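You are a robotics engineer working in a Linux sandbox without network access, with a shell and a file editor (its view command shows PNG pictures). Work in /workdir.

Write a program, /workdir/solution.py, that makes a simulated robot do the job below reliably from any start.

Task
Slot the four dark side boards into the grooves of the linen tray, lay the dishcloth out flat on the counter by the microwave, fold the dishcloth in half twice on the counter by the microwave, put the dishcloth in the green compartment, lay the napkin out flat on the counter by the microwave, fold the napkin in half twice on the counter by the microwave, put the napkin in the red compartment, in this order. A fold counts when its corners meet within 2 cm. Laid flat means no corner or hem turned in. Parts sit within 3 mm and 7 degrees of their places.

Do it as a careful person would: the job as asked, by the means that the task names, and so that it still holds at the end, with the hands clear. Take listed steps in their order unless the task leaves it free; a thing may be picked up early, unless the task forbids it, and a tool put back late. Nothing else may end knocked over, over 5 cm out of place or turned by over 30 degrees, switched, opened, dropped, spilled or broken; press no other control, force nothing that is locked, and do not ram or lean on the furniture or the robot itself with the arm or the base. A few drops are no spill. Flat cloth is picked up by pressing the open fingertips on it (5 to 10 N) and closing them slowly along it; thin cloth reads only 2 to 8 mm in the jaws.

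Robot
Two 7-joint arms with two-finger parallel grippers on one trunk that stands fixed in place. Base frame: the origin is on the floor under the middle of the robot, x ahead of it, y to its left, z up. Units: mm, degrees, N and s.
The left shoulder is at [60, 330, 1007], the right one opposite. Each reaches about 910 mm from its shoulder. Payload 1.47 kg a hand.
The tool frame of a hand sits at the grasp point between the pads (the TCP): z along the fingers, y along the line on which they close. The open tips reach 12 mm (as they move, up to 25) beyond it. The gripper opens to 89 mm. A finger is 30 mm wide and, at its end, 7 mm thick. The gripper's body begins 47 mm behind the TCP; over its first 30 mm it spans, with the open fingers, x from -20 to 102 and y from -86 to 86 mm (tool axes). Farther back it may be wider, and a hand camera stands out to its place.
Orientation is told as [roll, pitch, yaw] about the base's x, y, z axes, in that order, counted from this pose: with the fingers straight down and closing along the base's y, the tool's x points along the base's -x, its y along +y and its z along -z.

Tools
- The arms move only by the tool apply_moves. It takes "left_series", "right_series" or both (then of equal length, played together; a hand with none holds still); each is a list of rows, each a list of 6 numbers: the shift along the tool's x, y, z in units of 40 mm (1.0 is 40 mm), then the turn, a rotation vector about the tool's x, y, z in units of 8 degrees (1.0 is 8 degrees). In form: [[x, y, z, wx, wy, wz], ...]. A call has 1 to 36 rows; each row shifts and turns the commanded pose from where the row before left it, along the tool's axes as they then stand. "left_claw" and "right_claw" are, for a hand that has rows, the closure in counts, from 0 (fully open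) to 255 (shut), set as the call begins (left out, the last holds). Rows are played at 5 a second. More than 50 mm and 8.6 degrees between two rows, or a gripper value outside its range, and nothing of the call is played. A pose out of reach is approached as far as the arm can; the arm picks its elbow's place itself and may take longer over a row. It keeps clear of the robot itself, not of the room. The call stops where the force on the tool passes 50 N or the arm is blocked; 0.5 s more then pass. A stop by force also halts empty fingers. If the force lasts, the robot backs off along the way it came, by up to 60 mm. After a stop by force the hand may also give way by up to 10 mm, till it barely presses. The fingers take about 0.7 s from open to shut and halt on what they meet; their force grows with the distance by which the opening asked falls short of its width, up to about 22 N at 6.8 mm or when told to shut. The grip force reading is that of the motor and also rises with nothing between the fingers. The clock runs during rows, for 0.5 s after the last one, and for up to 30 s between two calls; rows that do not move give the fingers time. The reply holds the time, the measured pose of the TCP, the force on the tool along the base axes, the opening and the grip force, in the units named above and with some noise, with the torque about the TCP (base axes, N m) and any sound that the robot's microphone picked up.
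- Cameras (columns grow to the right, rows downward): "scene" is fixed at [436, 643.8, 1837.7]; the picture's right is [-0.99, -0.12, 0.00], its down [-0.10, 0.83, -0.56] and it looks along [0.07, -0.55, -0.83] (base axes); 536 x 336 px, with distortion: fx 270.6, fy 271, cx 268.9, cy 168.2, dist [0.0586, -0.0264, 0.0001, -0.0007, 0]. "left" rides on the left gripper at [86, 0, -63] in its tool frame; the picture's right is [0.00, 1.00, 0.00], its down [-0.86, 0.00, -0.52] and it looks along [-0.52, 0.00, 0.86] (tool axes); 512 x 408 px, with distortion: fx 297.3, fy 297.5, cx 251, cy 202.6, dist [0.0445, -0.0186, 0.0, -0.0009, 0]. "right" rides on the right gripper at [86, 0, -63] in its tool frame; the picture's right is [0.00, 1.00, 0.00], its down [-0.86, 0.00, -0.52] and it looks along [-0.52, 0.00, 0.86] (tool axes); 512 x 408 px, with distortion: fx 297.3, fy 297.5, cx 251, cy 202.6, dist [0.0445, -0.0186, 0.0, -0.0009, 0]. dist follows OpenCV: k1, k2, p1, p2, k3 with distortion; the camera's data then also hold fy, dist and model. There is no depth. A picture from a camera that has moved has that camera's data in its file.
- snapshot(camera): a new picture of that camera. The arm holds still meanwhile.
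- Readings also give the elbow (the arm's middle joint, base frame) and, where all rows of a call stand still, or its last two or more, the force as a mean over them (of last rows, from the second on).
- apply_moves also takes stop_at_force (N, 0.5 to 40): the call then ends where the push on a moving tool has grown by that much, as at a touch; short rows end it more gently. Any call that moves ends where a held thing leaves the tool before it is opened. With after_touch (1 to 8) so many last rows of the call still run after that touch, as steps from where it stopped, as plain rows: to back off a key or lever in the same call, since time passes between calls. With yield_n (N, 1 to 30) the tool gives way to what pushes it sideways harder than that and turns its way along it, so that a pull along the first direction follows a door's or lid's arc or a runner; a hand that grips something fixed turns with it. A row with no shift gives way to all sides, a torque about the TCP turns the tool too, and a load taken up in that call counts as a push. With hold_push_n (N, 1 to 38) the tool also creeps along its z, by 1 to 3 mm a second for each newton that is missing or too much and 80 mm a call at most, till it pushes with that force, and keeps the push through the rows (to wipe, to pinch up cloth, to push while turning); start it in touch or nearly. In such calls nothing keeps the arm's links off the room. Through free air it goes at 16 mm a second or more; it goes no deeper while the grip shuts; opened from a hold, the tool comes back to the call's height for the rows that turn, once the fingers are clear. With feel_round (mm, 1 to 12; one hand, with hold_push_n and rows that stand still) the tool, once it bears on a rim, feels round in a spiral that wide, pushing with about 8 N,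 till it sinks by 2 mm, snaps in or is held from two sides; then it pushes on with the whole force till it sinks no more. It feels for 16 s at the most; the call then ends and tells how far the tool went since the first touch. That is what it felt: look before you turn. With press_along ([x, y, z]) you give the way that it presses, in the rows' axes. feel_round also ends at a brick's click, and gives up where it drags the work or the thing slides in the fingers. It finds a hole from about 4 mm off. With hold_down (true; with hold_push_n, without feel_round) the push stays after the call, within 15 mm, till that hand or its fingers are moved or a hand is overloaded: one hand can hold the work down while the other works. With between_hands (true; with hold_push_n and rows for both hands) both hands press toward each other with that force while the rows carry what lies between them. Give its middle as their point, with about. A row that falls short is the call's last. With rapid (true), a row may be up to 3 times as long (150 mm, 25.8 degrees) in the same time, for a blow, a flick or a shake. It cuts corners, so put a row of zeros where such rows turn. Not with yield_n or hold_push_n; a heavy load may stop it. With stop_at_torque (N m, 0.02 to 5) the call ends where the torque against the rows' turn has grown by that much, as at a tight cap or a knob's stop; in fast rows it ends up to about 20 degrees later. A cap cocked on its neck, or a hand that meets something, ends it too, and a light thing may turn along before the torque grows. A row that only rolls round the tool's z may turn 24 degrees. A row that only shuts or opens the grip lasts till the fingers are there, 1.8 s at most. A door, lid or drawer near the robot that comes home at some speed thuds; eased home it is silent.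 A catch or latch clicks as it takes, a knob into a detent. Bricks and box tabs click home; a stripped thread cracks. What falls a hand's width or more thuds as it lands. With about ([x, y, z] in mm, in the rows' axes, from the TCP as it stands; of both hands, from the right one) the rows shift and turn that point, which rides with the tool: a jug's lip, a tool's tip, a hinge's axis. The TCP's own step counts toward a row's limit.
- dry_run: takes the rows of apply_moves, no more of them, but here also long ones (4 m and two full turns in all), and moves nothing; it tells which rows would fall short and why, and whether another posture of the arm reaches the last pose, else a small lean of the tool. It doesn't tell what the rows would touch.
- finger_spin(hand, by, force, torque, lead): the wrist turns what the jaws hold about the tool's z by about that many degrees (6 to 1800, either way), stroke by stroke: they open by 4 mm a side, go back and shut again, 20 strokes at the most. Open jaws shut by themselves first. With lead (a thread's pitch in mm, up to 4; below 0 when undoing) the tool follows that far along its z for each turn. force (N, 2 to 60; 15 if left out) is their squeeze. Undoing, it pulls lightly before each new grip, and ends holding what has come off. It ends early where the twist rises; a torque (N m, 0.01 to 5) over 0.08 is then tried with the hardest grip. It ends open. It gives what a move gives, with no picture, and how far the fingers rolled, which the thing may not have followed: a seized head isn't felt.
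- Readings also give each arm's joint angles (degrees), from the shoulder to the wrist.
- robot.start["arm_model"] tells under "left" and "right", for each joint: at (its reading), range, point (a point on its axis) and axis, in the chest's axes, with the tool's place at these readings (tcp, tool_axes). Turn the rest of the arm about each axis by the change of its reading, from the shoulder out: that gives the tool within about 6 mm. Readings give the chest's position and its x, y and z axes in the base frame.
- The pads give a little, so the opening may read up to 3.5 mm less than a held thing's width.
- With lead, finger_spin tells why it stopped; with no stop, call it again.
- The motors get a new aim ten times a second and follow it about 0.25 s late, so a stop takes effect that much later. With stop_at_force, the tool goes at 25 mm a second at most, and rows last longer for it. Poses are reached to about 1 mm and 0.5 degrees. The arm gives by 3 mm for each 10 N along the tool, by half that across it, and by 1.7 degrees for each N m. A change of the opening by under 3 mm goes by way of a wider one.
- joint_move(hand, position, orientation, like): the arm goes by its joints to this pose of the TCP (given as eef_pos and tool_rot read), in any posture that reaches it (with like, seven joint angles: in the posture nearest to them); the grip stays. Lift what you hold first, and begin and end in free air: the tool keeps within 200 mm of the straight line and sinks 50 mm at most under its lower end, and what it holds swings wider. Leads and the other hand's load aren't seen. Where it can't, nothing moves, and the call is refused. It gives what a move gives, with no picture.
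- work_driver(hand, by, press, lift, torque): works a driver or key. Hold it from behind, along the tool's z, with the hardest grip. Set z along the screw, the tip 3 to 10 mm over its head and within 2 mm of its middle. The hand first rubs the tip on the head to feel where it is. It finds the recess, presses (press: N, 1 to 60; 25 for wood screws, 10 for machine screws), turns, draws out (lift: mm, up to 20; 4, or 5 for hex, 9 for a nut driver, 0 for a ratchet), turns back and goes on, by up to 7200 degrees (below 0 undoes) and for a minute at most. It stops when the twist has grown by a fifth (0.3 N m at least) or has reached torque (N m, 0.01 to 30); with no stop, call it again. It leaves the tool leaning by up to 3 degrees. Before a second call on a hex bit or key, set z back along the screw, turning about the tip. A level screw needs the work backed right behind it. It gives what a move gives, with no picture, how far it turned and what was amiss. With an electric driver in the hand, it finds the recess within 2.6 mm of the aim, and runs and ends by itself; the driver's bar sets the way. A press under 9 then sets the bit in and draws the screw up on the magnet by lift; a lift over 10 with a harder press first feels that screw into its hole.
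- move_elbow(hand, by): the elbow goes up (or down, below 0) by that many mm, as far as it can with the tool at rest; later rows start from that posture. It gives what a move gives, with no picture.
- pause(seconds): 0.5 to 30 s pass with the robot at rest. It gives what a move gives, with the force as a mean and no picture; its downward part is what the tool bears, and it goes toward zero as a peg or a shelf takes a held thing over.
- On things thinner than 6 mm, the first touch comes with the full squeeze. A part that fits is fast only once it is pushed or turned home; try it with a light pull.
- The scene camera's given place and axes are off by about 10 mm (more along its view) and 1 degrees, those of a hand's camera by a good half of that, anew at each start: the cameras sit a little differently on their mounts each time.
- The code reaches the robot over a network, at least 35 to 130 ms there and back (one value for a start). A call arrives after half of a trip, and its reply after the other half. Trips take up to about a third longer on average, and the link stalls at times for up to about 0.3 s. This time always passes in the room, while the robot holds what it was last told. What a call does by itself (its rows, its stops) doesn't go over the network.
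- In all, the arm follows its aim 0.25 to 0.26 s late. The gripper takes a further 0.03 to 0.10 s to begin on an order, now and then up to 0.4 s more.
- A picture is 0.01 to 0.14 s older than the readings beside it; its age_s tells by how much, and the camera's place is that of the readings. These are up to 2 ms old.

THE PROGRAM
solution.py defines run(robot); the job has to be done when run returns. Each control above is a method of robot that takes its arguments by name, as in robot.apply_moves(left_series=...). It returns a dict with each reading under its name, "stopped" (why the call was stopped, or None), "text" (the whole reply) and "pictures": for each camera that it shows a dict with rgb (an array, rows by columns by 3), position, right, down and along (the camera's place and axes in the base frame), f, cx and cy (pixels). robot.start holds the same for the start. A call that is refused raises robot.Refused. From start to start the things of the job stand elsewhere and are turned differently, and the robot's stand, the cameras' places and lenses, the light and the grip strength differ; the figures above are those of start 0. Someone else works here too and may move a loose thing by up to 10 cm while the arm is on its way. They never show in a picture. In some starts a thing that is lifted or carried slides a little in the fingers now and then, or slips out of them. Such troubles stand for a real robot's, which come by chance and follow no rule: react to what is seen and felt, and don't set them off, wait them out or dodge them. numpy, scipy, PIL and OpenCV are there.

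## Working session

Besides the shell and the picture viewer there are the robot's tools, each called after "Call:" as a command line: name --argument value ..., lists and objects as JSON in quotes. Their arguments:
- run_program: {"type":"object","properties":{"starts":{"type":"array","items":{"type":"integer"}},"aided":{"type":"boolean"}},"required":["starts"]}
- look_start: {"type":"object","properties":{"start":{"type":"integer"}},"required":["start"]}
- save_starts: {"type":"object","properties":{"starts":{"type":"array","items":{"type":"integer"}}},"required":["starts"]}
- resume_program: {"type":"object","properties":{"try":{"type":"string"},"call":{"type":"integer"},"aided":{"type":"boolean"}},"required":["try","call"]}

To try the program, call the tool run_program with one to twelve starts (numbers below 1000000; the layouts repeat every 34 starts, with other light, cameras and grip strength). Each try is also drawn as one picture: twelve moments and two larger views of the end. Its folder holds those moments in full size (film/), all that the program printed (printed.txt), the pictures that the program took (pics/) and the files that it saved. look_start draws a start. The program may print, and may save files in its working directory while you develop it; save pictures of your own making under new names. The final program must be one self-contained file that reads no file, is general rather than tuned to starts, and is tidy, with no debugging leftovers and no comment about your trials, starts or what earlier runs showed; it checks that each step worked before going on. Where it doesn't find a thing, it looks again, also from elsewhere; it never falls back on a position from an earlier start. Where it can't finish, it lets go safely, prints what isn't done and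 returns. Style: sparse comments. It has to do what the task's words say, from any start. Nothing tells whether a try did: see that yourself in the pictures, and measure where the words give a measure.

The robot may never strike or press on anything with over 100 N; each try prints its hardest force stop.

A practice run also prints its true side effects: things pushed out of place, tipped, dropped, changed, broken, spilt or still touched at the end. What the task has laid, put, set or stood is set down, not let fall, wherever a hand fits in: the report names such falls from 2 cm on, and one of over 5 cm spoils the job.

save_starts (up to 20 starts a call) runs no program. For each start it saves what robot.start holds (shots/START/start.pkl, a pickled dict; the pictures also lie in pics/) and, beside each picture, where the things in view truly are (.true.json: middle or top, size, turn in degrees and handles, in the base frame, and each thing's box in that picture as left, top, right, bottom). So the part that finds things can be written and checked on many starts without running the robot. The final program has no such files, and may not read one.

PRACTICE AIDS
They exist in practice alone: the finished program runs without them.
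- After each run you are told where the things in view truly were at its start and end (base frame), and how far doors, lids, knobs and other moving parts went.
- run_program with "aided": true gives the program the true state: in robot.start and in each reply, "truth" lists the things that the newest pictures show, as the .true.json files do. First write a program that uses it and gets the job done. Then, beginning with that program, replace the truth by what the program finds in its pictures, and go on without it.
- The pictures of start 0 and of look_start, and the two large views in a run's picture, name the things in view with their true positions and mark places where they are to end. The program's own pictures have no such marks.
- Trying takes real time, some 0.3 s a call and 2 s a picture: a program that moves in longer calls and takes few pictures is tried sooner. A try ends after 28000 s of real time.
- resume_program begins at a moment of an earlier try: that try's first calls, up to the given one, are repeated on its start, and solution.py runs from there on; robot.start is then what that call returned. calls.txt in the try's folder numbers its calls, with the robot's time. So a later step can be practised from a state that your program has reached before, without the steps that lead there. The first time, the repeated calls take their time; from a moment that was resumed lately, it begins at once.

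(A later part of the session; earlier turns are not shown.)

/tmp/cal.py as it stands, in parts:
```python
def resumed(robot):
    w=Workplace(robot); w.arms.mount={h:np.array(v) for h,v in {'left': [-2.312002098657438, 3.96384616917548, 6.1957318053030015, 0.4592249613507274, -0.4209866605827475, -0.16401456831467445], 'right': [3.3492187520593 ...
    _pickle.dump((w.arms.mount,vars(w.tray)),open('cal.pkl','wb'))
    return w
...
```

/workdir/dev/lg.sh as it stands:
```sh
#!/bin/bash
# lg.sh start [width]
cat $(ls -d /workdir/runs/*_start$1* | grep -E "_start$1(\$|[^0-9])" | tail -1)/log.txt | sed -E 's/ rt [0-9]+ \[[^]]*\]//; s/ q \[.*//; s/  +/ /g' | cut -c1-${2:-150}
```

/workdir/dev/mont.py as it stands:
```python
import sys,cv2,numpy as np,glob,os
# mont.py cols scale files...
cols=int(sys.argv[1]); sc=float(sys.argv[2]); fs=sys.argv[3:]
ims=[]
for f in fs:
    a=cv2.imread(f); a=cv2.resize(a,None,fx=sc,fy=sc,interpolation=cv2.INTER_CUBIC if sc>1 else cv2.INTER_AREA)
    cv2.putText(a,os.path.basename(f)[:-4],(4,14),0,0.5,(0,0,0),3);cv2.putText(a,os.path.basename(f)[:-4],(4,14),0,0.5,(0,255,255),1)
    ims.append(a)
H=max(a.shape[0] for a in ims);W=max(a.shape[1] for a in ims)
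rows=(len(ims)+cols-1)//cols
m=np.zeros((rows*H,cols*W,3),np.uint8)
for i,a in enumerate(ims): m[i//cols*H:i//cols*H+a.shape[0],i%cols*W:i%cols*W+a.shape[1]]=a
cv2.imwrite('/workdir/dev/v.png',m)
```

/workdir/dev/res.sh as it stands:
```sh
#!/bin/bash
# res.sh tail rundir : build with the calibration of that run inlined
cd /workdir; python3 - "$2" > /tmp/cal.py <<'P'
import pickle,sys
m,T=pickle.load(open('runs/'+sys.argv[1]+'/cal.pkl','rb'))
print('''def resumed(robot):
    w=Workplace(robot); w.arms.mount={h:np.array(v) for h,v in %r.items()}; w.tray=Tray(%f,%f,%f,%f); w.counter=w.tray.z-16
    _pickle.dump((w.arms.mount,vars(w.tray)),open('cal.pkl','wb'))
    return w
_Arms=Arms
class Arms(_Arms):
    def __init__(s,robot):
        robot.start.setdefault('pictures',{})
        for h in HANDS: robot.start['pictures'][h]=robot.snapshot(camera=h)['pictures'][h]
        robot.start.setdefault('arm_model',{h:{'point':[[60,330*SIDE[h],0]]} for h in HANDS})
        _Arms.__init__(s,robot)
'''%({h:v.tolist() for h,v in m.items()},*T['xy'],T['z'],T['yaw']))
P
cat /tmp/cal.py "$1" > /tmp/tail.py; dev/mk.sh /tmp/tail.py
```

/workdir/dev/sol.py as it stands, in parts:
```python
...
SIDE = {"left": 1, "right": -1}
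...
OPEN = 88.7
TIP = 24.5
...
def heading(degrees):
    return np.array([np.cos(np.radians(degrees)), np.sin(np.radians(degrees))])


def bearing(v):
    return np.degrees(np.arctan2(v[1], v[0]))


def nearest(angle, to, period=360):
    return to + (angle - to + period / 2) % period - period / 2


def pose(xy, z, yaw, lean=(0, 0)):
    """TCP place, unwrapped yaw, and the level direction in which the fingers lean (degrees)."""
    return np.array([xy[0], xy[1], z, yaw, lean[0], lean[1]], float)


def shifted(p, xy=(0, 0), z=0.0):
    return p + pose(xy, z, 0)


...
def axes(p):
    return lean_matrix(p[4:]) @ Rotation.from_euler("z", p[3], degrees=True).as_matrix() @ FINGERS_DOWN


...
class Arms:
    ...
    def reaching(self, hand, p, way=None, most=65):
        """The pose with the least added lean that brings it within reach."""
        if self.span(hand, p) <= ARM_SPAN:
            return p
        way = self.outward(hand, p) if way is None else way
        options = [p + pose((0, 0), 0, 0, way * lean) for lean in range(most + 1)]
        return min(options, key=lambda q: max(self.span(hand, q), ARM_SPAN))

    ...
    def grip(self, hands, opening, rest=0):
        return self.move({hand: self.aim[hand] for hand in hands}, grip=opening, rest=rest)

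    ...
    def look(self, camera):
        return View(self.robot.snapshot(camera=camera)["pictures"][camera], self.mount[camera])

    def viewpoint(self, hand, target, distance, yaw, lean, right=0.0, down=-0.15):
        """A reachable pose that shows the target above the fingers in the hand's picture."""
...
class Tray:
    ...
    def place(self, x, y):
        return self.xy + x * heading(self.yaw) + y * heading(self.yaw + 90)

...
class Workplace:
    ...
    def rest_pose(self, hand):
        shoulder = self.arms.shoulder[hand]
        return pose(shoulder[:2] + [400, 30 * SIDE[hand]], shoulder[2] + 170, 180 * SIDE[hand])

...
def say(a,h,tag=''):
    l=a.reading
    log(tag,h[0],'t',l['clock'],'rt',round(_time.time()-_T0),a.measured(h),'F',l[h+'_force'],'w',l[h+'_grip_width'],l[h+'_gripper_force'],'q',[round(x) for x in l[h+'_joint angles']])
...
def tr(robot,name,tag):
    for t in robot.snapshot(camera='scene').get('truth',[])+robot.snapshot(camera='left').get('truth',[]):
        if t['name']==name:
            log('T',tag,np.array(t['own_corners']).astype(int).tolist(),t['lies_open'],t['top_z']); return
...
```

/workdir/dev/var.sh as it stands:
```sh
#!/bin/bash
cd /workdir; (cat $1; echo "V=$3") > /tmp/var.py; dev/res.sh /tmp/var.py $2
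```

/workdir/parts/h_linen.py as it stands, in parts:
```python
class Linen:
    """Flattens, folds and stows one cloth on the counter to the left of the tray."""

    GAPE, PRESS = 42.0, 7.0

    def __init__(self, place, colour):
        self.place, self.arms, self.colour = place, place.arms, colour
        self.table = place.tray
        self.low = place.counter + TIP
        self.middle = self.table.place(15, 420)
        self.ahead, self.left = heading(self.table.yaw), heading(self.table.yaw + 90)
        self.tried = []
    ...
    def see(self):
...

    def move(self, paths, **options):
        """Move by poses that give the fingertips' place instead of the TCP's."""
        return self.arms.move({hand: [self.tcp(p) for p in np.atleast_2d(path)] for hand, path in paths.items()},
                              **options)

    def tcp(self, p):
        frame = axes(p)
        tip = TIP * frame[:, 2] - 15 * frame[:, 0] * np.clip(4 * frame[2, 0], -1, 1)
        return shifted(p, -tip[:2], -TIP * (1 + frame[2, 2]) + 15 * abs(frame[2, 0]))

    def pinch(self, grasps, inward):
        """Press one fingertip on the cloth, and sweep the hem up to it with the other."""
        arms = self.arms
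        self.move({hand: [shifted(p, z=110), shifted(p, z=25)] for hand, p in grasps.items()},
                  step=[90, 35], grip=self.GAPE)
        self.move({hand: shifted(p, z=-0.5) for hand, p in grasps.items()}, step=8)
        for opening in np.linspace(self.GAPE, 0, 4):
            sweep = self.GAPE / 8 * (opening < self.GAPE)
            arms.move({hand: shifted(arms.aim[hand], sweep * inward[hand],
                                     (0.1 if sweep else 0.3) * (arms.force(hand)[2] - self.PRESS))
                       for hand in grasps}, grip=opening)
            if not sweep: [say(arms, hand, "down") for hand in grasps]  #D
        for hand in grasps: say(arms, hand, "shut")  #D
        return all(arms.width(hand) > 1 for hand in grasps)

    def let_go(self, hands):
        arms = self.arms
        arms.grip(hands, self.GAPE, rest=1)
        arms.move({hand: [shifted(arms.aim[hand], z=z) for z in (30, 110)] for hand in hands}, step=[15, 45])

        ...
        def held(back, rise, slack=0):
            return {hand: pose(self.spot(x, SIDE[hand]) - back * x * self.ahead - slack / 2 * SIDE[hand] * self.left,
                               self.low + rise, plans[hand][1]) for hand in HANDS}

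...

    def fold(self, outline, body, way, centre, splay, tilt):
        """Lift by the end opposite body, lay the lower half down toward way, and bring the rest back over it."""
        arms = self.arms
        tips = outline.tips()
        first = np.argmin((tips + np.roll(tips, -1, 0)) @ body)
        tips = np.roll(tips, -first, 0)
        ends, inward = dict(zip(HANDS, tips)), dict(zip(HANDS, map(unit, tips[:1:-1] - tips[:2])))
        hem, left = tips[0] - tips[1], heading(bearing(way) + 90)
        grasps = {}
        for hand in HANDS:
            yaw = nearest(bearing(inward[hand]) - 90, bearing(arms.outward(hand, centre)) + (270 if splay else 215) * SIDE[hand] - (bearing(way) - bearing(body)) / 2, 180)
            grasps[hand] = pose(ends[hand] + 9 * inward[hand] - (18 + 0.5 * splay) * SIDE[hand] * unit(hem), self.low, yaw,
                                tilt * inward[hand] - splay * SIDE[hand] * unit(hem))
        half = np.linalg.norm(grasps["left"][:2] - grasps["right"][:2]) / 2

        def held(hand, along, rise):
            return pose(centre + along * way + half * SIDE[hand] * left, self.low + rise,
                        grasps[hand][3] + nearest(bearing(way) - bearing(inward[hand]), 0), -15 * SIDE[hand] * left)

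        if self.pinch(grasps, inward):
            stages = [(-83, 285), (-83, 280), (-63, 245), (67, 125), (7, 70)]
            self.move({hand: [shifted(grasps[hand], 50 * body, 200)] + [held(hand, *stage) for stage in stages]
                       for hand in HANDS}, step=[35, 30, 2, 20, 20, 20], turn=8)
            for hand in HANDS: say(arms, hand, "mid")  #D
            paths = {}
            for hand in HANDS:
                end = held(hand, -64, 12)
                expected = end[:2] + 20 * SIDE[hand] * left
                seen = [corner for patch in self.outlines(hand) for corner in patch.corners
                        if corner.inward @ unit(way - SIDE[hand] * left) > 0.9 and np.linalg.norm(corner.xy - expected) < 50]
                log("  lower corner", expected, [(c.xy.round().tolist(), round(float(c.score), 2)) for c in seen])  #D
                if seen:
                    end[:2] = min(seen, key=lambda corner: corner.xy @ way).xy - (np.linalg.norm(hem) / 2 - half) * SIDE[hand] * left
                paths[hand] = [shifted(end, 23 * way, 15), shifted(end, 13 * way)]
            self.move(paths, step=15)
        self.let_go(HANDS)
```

View /workdir/dev/v.png

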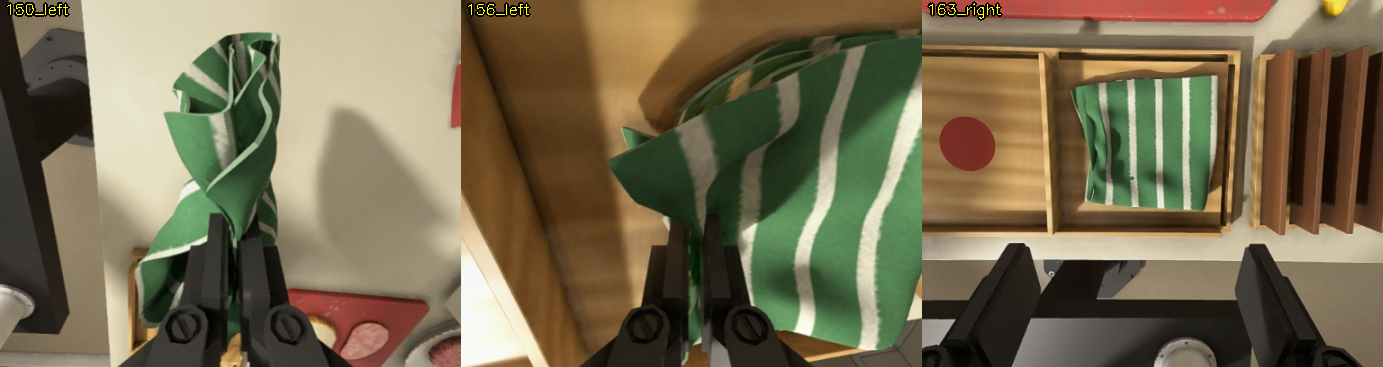

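```bash
cd /workdir && python3 - <<'E'
import re
p='parts/h_linen.py'; s=open(p).read()
s=s.replace('''    def pinch(self, grasps, inward):''','''    def pinch(self, grasps, inward, gape=42.0, shut=0.0):''')
s=s.replace("step=[90, 35], grip=self.GAPE)","step=[90, 35], grip=gape)")
s=s.replace("""np.linspace(self.GAPE, 0, 4):
            sweep = self.GAPE / 8 * (opening < self.GAPE)""","""np.linspace(gape, shut, 4):
            sweep = (gape - shut) / 8 * (opening < gape)""")
s=s.replace("arms.grip(hands, self.GAPE, rest=1)","arms.grip(hands, OPEN, rest=1)")
s=s.replace("    GAPE, PRESS = 42.0, 7.0","    PRESS = 7.0")
s=s.replace("def fold(self, outline, body, way, centre, splay, tilt):","def fold(self, outline, body, way, centre, splay, tilt, shut):")
s=s.replace("if self.pinch(grasps, inward):","if self.pinch(grasps, inward, shut=shut):")
s=s.replace("end = held(hand, -64, 12)","end = held(hand, -64, 26)")
s=s.replace("[shifted(end, 23 * way, 15), shifted(end, 13 * way)]","[shifted(end, 40 * way, 12), shifted(end, 30 * way)]")
open(p,'w').write(s)
E
cat > dev/t_e8.py <<'E'
def stow(c,o,B,gape,inset,tilt,share,shut,rise):
    w=c.place; a=c.arms; T=w.tray; robot=a.robot; N='dishcloth'
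    tips=o.tips(); body=heading(B)
    first=np.argmin((tips+np.roll(tips,-1,0))@body); tips=np.roll(tips,-first,0)
    mid=tips[0]*share+tips[1]*(1-share); inward=heading(bearing(tips[1]-tips[0])+90)
    twist=nearest(T.yaw-90-bearing(inward),0)
    g=pose(mid+inset*inward,c.low+1,nearest(bearing(inward)-90,180-twist,180),tilt*inward)
    c.pinch({'left':g},{'left':inward},gape,shut)
    yaw=g[3]+twist; L=heading(T.yaw+90)
    def at(y,rise,lean): return pose(T.place(-3+(share-.5)*130,-97+y),T.z+TIP+rise,yaw,-lean*L)
    c.move({'left':[shifted(g,20*inward,70),shifted(g,70*inward,150),shifted(g,70*inward,200)]},step=20)
    say(a,'left','up'); tr(robot,N,'hang')
    a.move({'right':pose((330,-560),1200,-180)})
    c.move({'left':[at(0,190,30),at(-75,175,38)]},step=35,turn=8,rest=3)
    c.move({'left':[at(-75,112,35),at(-55,100,30),at(0,65,20),at(25,rise+6,17),at(33,rise,17)]},step=15,turn=8)
    say(a,'left','laid'); tr(robot,N,'laid')
    c.let_go(['left']); tr(robot,N,'free')
    a.move({'left':w.rest_pose('left')}); a.move({'right':a.viewpoint('right',np.r_[T.place(0,-97),T.z],250,-180,(22,0))},rest=1); a.look('right')
def trial(robot):
    w=resumed(robot); a=w.arms; c=Linen(w,'green'); o=c.see(); N='dishcloth'
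    c.fold(o,c.ahead,heading(-65),c.middle+15*c.ahead,0,0,0); o=c.see(); tr(robot,N,'f1')
    c.fold(o,heading(25),heading(15),c.middle-25*c.left,15,1.5,3); o=c.see(); tr(robot,N,'f2')
    stow(c,o,*V)
E
dev/var.sh dev/t_e8.py 013_start4 "(10,54,14,3,0.5,9,34)"
```

```text
(no output)
```

Call:
resume_program --try "015_start4" --call 72 --aided true

```text
start 4: the program ran to its end; ended at 171 s after 58 calls; force stops 0; side effects: none; picture: runs/022_start4/film.png
truly, at the start (base frame, mm): side board middle [505.0, -383.0, 942.0], turned 2.0 degrees; side board middle [507.0, -417.0, 942.0], turned 2.0 degrees; side board middle [508.0, -451.0, 942.0], turned 2.0 degrees; side board middle [509.0, -485.0, 942.0], turned 2.0 degrees; dishcloth middle [631.0, 150.0, 929.0], its own corners [[591.0, 243.0, 929.0], [698.0, 179.0, 911.0], [693.0, 146.0, 920.0], [516.0, 171.0, 911.0]], 26% lying open; counter by the microwave top [630.0, 250.0, 910.0], turned -90.0 degrees; green compartment top [502.0, -242.0, 926.0], turned -90.0 degrees; napkin middle [775.0, 393.0, 933.0], its own corners [[786.0, 369.0, 911.0], [751.0, 288.0, 913.0], [796.0, 324.0, 911.0], [776.0, 477.0, 911.0]], 20% lying open; red compartment top [502.0, -48.0, 926.0], turned -90.0 degrees; linen tray middle [505.0, -145.0, 933.0], turned -90.0 degrees; slotted rack middle [507.0, -434.0, 918.0], turned -88.0 degrees
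truly, at the end (base frame, mm): side board middle [505.0, -383.0, 942.0], turned 2.0 degrees; side board middle [507.0, -417.0, 942.0], turned 2.0 degrees; side board middle [508.0, -451.0, 942.0], turned 2.0 degrees; side board middle [509.0, -485.0, 942.0], turned 2.0 degrees; dishcloth middle [489.0, -239.0, 942.0], its own corners [[566.0, -334.0, 927.0], [549.0, -204.0, 958.0], [480.0, -192.0, 927.0], [490.0, -307.0, 927.0]], 27% lying open; counter by the microwave top [630.0, 250.0, 910.0], turned -90.0 degrees; green compartment top [502.0, -242.0, 926.0], turned -90.0 degrees; napkin middle [775.0, 393.0, 933.0], its own corners [[786.0, 369.0, 911.0], [751.0, 288.0, 913.0], [796.0, 324.0, 911.0], [776.0, 477.0, 911.0]], 20% lying open; red compartment top [502.0, -48.0, 926.0], turned -90.0 degrees; linen tray middle [505.0, -145.0, 933.0], turned -90.0 degrees; slotted rack middle [507.0, -434.0, 918.0], turned -88.0 degrees; bread slice middle [712.0, -269.0, 928.0]; bread slice middle [710.0, -113.0, 928.0]; plastic board middle [770.0, -190.0, 915.0], turned -90.0 degrees; cheddar strip middle [457.0, -572.0, 920.0], turned -2.0 degrees; cheddar strip middle [553.0, -572.0, 920.0], turned 2.0 degrees
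truly, parts that move: microwave door turns from 0 (shut) to 100 (open) degrees: 0 at the start, 0 to 0 on the way, 0 at the end; microwave timer dial turns from 0 (shut) to 300 (open) degrees: 0 at the start, 0 to 0 on the way, 0 at the end; microwave power dial turns from 0 (shut) to 180 (open) degrees: 180 at the start, 180 to 180 on the way, 180 at the end
```

```bash
cd /workdir && dev/lg.sh 4; P=runs/022_start4/pics; ls $P/*.png | xargs -n1 basename | tr '\n' ' '
```

```text
see 77217 [([386.0, 121.0], 0.91), ([665.0, 131.0], 0.81), ([385.0, 397.0], 0.73), ([664.0, 403.0], 0.34)]
down l t 102.00 F [0.0, 0.2, 3.7] w 42.20 0.20
down r t 102.00 F [0.4, 0.1, 4.0] w 42.30 0.10
shut l t 105.80 F [-0.5, 0.0, 7.8] w 2.20 27.50
shut r t 105.80 F [-1.1, 0.4, 6.0] w 3.00 6.40
mid l t 114.80 F [0.9, -0.7, 1.2] w 2.20 28.00
mid r t 114.80 F [0.4, 0.3, 0.0] w 3.00 5.80
 lower corner [633.5, 391.3] [([631.0, 377.0], 0.68)]
 lower corner [381.7, 273.8] []
see 23709 [([435.0, 336.0], 0.49), ([442.0, 207.0], 0.49), ([671.0, 282.0], 0.42), ([632.0, 374.0], 0.4)]
T f1 [[633, 377, 911], [420, 313, 917], [397, 265, 911], [617, 372, 912]] 0.33 951.00
down l t 127.20 F [1.5, 13.8, 2.7] w 43.20 1.10
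down r t 127.20 F [-0.8, -12.6, 3.6] w 41.50 0.50
shut l t 131.30 F [-0.3, 12.7, 7.6] w 4.50 4.60
shut r t 131.30 F [-1.1, -13.0, 6.8] w 5.60 2.60
STOP 132.80 stopped in row 5 (right hand): the held thing left the tool; the commanded pose is now the measured one
mid l t 132.80 F [-0.1, 0.3, 3.6] w 4.50 4.20
mid r t 132.80 F [-0.5, -2.2, -0.2] w 3.80 4.00
 lower corner [444.3, 283.5] [([467.0, 300.0], 0.02)]
 lower corner [471.3, 182.5] []
see 17244 [([622.0, 274.0], 0.53), ([522.0, 194.0], 0.41), ([467.0, 335.0], 0.22), ([599.0, 366.0], 0.13)]
T f2 [[601, 373, 911], [482, 306, 946], [461, 250, 911], [576, 374, 911]] 0.25 962.00
down l t 145.30 F [0.7, 0.4, 5.3] w 54.10 0.80
shut l t 148.70 F [-0.1, -0.7, 10.6] w 13.80 21.60
up l t 151.60 F [0.5, 0.7, -0.2] w 9.90 4.90
T hang [[551, 324, 964], [547, 319, 1142], [559, 246, 1097], [563, 336, 981]] 0.10 1144.00
SHORT [330.0, -560.0, 1200.0, -180.0, 0.0, 0.0] r t 153.70 F [-0.4, 0.1, -0.7] w 88.40 0.10
laid l t 162.70 F [-0.2, 0.4, -0.3] w 8.20 3.20
T laid [[566, -333, 927], [541, -186, 976], [475, -204, 939], [490, -307, 927]] 0.24 994.00
T free [[566, -334, 927], [549, -204, 958], [480, -192, 927], [490, -307, 927]] 0.27 978.00
091_left.png 092_left.png 093_right.png 095_left.png 106_left.png 107_right.png 113_left.png 114_scene.png 115_left.png 124_left.png 125_right.png 131_left.png 132_scene.png 133_left.png 142_scene.png 143_left.png 148_scene.png 149_left.png 152_scene.png 153_left.png 156_right.png 
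```

```bash
cd /workdir && P=runs/022_start4/pics; python3 dev/mont.py 3 1 $P/106_left.png $P/107_right.png $P/113_left.png; sed -n 72,95p runs/022_start4/calls.txt | tr '\n' ';'; ls runs/022_start4/film
```

```text
72 96.0 s snapshot;73 96.0 s snapshot;74 96.1 s snapshot;75 97.1 s apply_moves;76 97.2 s snapshot;77 99.8 s apply_moves;78 101.2 s apply_moves;79 102.0 s apply_moves;80 103.2 s apply_moves;81 104.5 s apply_moves;82 105.8 s apply_moves;83 113.6 s apply_moves;84 114.8 s apply_moves;85 114.9 s snapshot;86 115.0 s snapshot;87 116.6 s apply_moves;88 118.2 s apply_moves;89 119.7 s apply_moves;90 122.1 s apply_moves;91 122.2 s snapshot;92 122.3 s snapshot;93 122.4 s snapshot;94 125.0 s apply_moves;95 126.5 s apply_moves;00_96s.png
01_101s.png
02_114s.png
03_122s.png
04_130s.png
05_137s.png
06_141s.png
07_149s.png
08_152s.png
09_163s.png
10_167s.png
11_171s.png
```

View /workdir/dev/v.png

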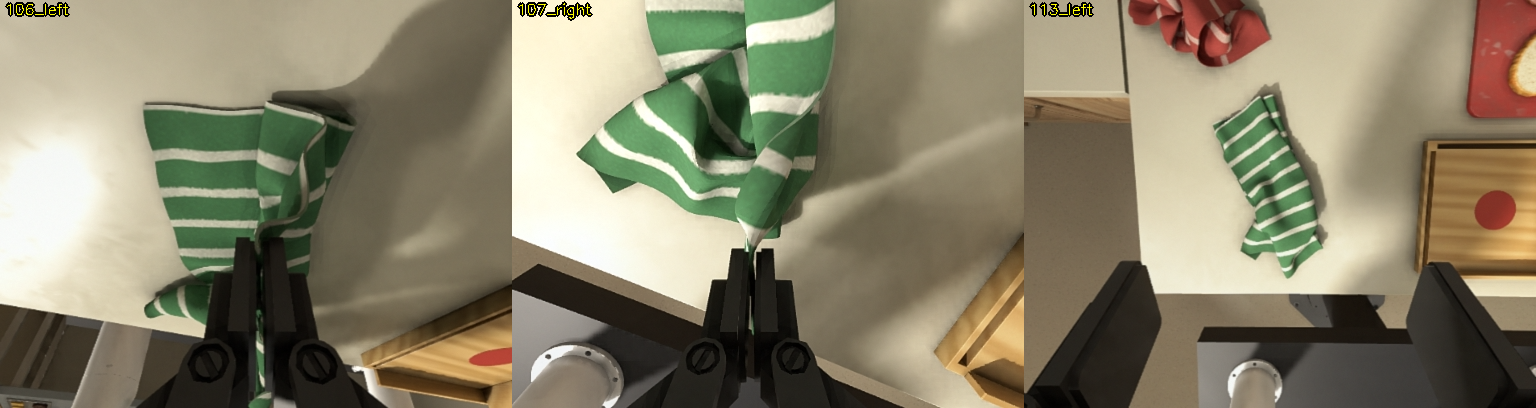

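```bash
cd /workdir && python3 - <<'E'
p='parts/h_linen.py'; s=open(p).read()
a=s.index('    def move(self, paths'); b=s.index('    def pinch(')
s=s[:a]+'''    def move(self, paths, **options):
        """Move by poses that give the fingertips' place instead of the TCP's."""
        return self.arms.move({hand: [self.tcp(hand, p) for p in np.atleast_2d(path)] for hand, path in paths.items()},
                              **options)

    def tcp(self, hand, tips):
        p = tips
        for _ in range(3):
            lean = self.arms.reaching(hand, np.r_[p[:4], tips[4:]])[4:]
            p = np.r_[tips[:4], lean]
            frame = axes(p)
            p = shifted(p, -TIP * frame[:2, 2], 15 * abs(frame[2, 0]) - TIP * (1 + frame[2, 2]))
        return p

'''+s[b:]
s=s.replace("(18 + 0.5 * splay)","(18 + 0.3 * splay)")
s=s.replace("0), -15 * SIDE[hand] * left)","0), -splay * SIDE[hand] * left)")
s=s.replace("stages = [(-83, 285), (-83, 280), (-63, 245), (67, 125), (7, 70)]","stages = [(-125, 280), (-125, 270), (-110, 245), (-45, 210), (60, 125), (5, 70)]")
s=s.replace("step=[35, 30, 2, 20, 20, 20]","step=[35, 25, 2, 15, 20, 20, 20]")
open(p,'w').write(s)
E
sed -i 's/c.middle+15\*c.ahead,0,0,0/c.middle+35*c.ahead-10*c.left,0,0,0/; s/c.middle-25\*c.left,15,1.5,3/c.middle+25*c.ahead-25*c.left,11,1.5,0/' dev/t_e8.py
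dev/var.sh dev/t_e8.py 013_start4 "(10,54,14,3,0.5,9,34)"
```

```text
(no output)
```

Call:
resume_program --try "015_start4" --call 72 --aided true

```text
start 4: the program ran to its end; ended at 181 s after 58 calls; force stops 0; side effects: none; picture: runs/023_start4/film.png
truly, at the start (base frame, mm): side board middle [505.0, -383.0, 942.0], turned 2.0 degrees; side board middle [507.0, -417.0, 942.0], turned 2.0 degrees; side board middle [508.0, -451.0, 942.0], turned 2.0 degrees; side board middle [509.0, -485.0, 942.0], turned 2.0 degrees; dishcloth middle [631.0, 150.0, 929.0], its own corners [[591.0, 243.0, 929.0], [698.0, 179.0, 911.0], [693.0, 146.0, 920.0], [516.0, 171.0, 911.0]], 26% lying open; counter by the microwave top [630.0, 250.0, 910.0], turned -90.0 degrees; green compartment top [502.0, -242.0, 926.0], turned -90.0 degrees; napkin middle [775.0, 393.0, 933.0], its own corners [[786.0, 369.0, 911.0], [751.0, 288.0, 913.0], [796.0, 324.0, 911.0], [776.0, 477.0, 911.0]], 20% lying open; red compartment top [502.0, -48.0, 926.0], turned -90.0 degrees; linen tray middle [505.0, -145.0, 933.0], turned -90.0 degrees; slotted rack middle [507.0, -434.0, 918.0], turned -88.0 degrees
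truly, at the end (base frame, mm): side board middle [505.0, -383.0, 942.0], turned 2.0 degrees; side board middle [507.0, -417.0, 942.0], turned 2.0 degrees; side board middle [508.0, -451.0, 942.0], turned 2.0 degrees; side board middle [509.0, -485.0, 942.0], turned 2.0 degrees; dishcloth middle [506.0, -253.0, 931.0], its own corners [[564.0, -168.0, 927.0], [559.0, -192.0, 931.0], [561.0, -192.0, 943.0], [576.0, -183.0, 929.0]], 28% lying open; counter by the microwave top [630.0, 250.0, 910.0], turned -90.0 degrees; green compartment top [502.0, -242.0, 926.0], turned -90.0 degrees; napkin middle [775.0, 393.0, 933.0], its own corners [[786.0, 369.0, 911.0], [751.0, 288.0, 913.0], [796.0, 324.0, 911.0], [776.0, 477.0, 911.0]], 20% lying open; red compartment top [502.0, -48.0, 926.0], turned -90.0 degrees; linen tray middle [505.0, -145.0, 933.0], turned -90.0 degrees; slotted rack middle [507.0, -434.0, 918.0], turned -88.0 degrees; bread slice middle [712.0, -269.0, 928.0]; bread slice middle [710.0, -113.0, 928.0]; plastic board middle [770.0, -190.0, 915.0], turned -90.0 degrees; cheddar strip middle [457.0, -572.0, 920.0], turned -2.0 degrees; cheddar strip middle [553.0, -572.0, 920.0], turned 2.0 degrees
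truly, parts that move: microwave door turns from 0 (shut) to 100 (open) degrees: 0 at the start, 0 to 0 on the way, 0 at the end; microwave power dial turns from 0 (shut) to 180 (open) degrees: 180 at the start, 180 to 180 on the way, 180 at the end; microwave timer dial turns from 0 (shut) to 300 (open) degrees: 0 at the start, 0 to 0 on the way, 0 at the end
```

```bash
cd /workdir && dev/lg.sh 4; P=runs/023_start4/pics; F=($(ls $P/*.png | grep -v scene)); echo ${#F[@]}; python3 dev/mont.py 4 0.8 ${F[4]} ${F[5]} ${F[6]} ${F[8]} ${F[9]} ${F[10]} ${F[12]} ${F[-1]}
```

```text
see 77244 [([386.0, 121.0], 0.93), ([665.0, 131.0], 0.8), ([384.0, 397.0], 0.75), ([664.0, 403.0], 0.3)]
down l t 102.00 F [-0.6, -0.8, 4.8] w 42.20 0.00
down r t 102.00 F [0.5, 0.0, 4.4] w 42.30 0.00
shut l t 105.80 F [-0.9, -0.5, 6.4] w 5.00 8.20
shut r t 105.80 F [-1.9, -0.2, 5.6] w 3.20 7.40
mid l t 115.60 F [-0.5, 0.2, 0.0] w 3.30 3.70
mid r t 115.60 F [-0.2, 0.4, -0.3] w 2.90 5.90
 lower corner [653.4, 381.2] []
 lower corner [401.7, 263.8] [([384.0, 302.0], 0.46)]
see 40582 [([380.0, 305.0], 0.8), ([432.0, 179.0], 0.45), ([621.0, 431.0], 0.38), ([696.0, 293.0], 0.27)]
T f1 [[624, 432, 911], [377, 306, 911], [391, 307, 913], [653, 394, 911]] 0.54 925.00
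down l t 129.00 F [0.0, 1.4, 3.4] w 41.90 0.80
down r t 129.00 F [-0.7, 0.0, 3.3] w 42.50 0.10
shut l t 132.90 F [-0.7, -1.2, 7.7] w 3.70 27.90
shut r t 132.90 F [-1.7, 0.4, 7.4] w 6.40 8.60
mid l t 140.30 F [-1.3, -0.5, -0.1] w 3.40 27.80
mid r t 140.30 F [-0.6, -0.2, -0.5] w 6.40 7.60
 lower corner [465.8, 296.2] [([427.0, 303.0], 0.42)]
 lower corner [499.7, 169.8] []
SHORT [525.0, 192.0, 963.0, -255.0, -3.0, 11.0] r t 145.30 F [-1.1, 0.8, -0.5] w 88.80 0.10
see 20924 [([454.0, 165.0], 0.79), ([597.0, 204.0], 0.34), ([412.0, 299.0], 0.33), ([562.0, 328.0], 0.01)]
T f2 [[408, 297, 911], [439, 300, 922], [448, 302, 936], [430, 278, 917]] 0.28 938.00
down l t 154.00 F [-0.5, 0.3, 2.7] w 53.60 0.30
shut l t 157.80 F [-0.4, 0.0, 10.6] w 9.30 5.40
up l t 160.80 F [0.6, -0.1, -0.1] w 7.60 0.50
T hang [[463, 294, 1125], [481, 290, 1101], [499, 317, 1123], [480, 287, 1115]] 0.11 1129.00
laid l t 172.10 F [0.6, 0.2, 0.6] w 7.10 0.90
T laid [[559, -173, 954], [554, -202, 943], [556, -197, 963], [571, -183, 933]] 0.26 973.00
T free [[564, -168, 927], [559, -192, 931], [561, -192, 943], [576, -183, 929]] 0.28 948.00
16
```

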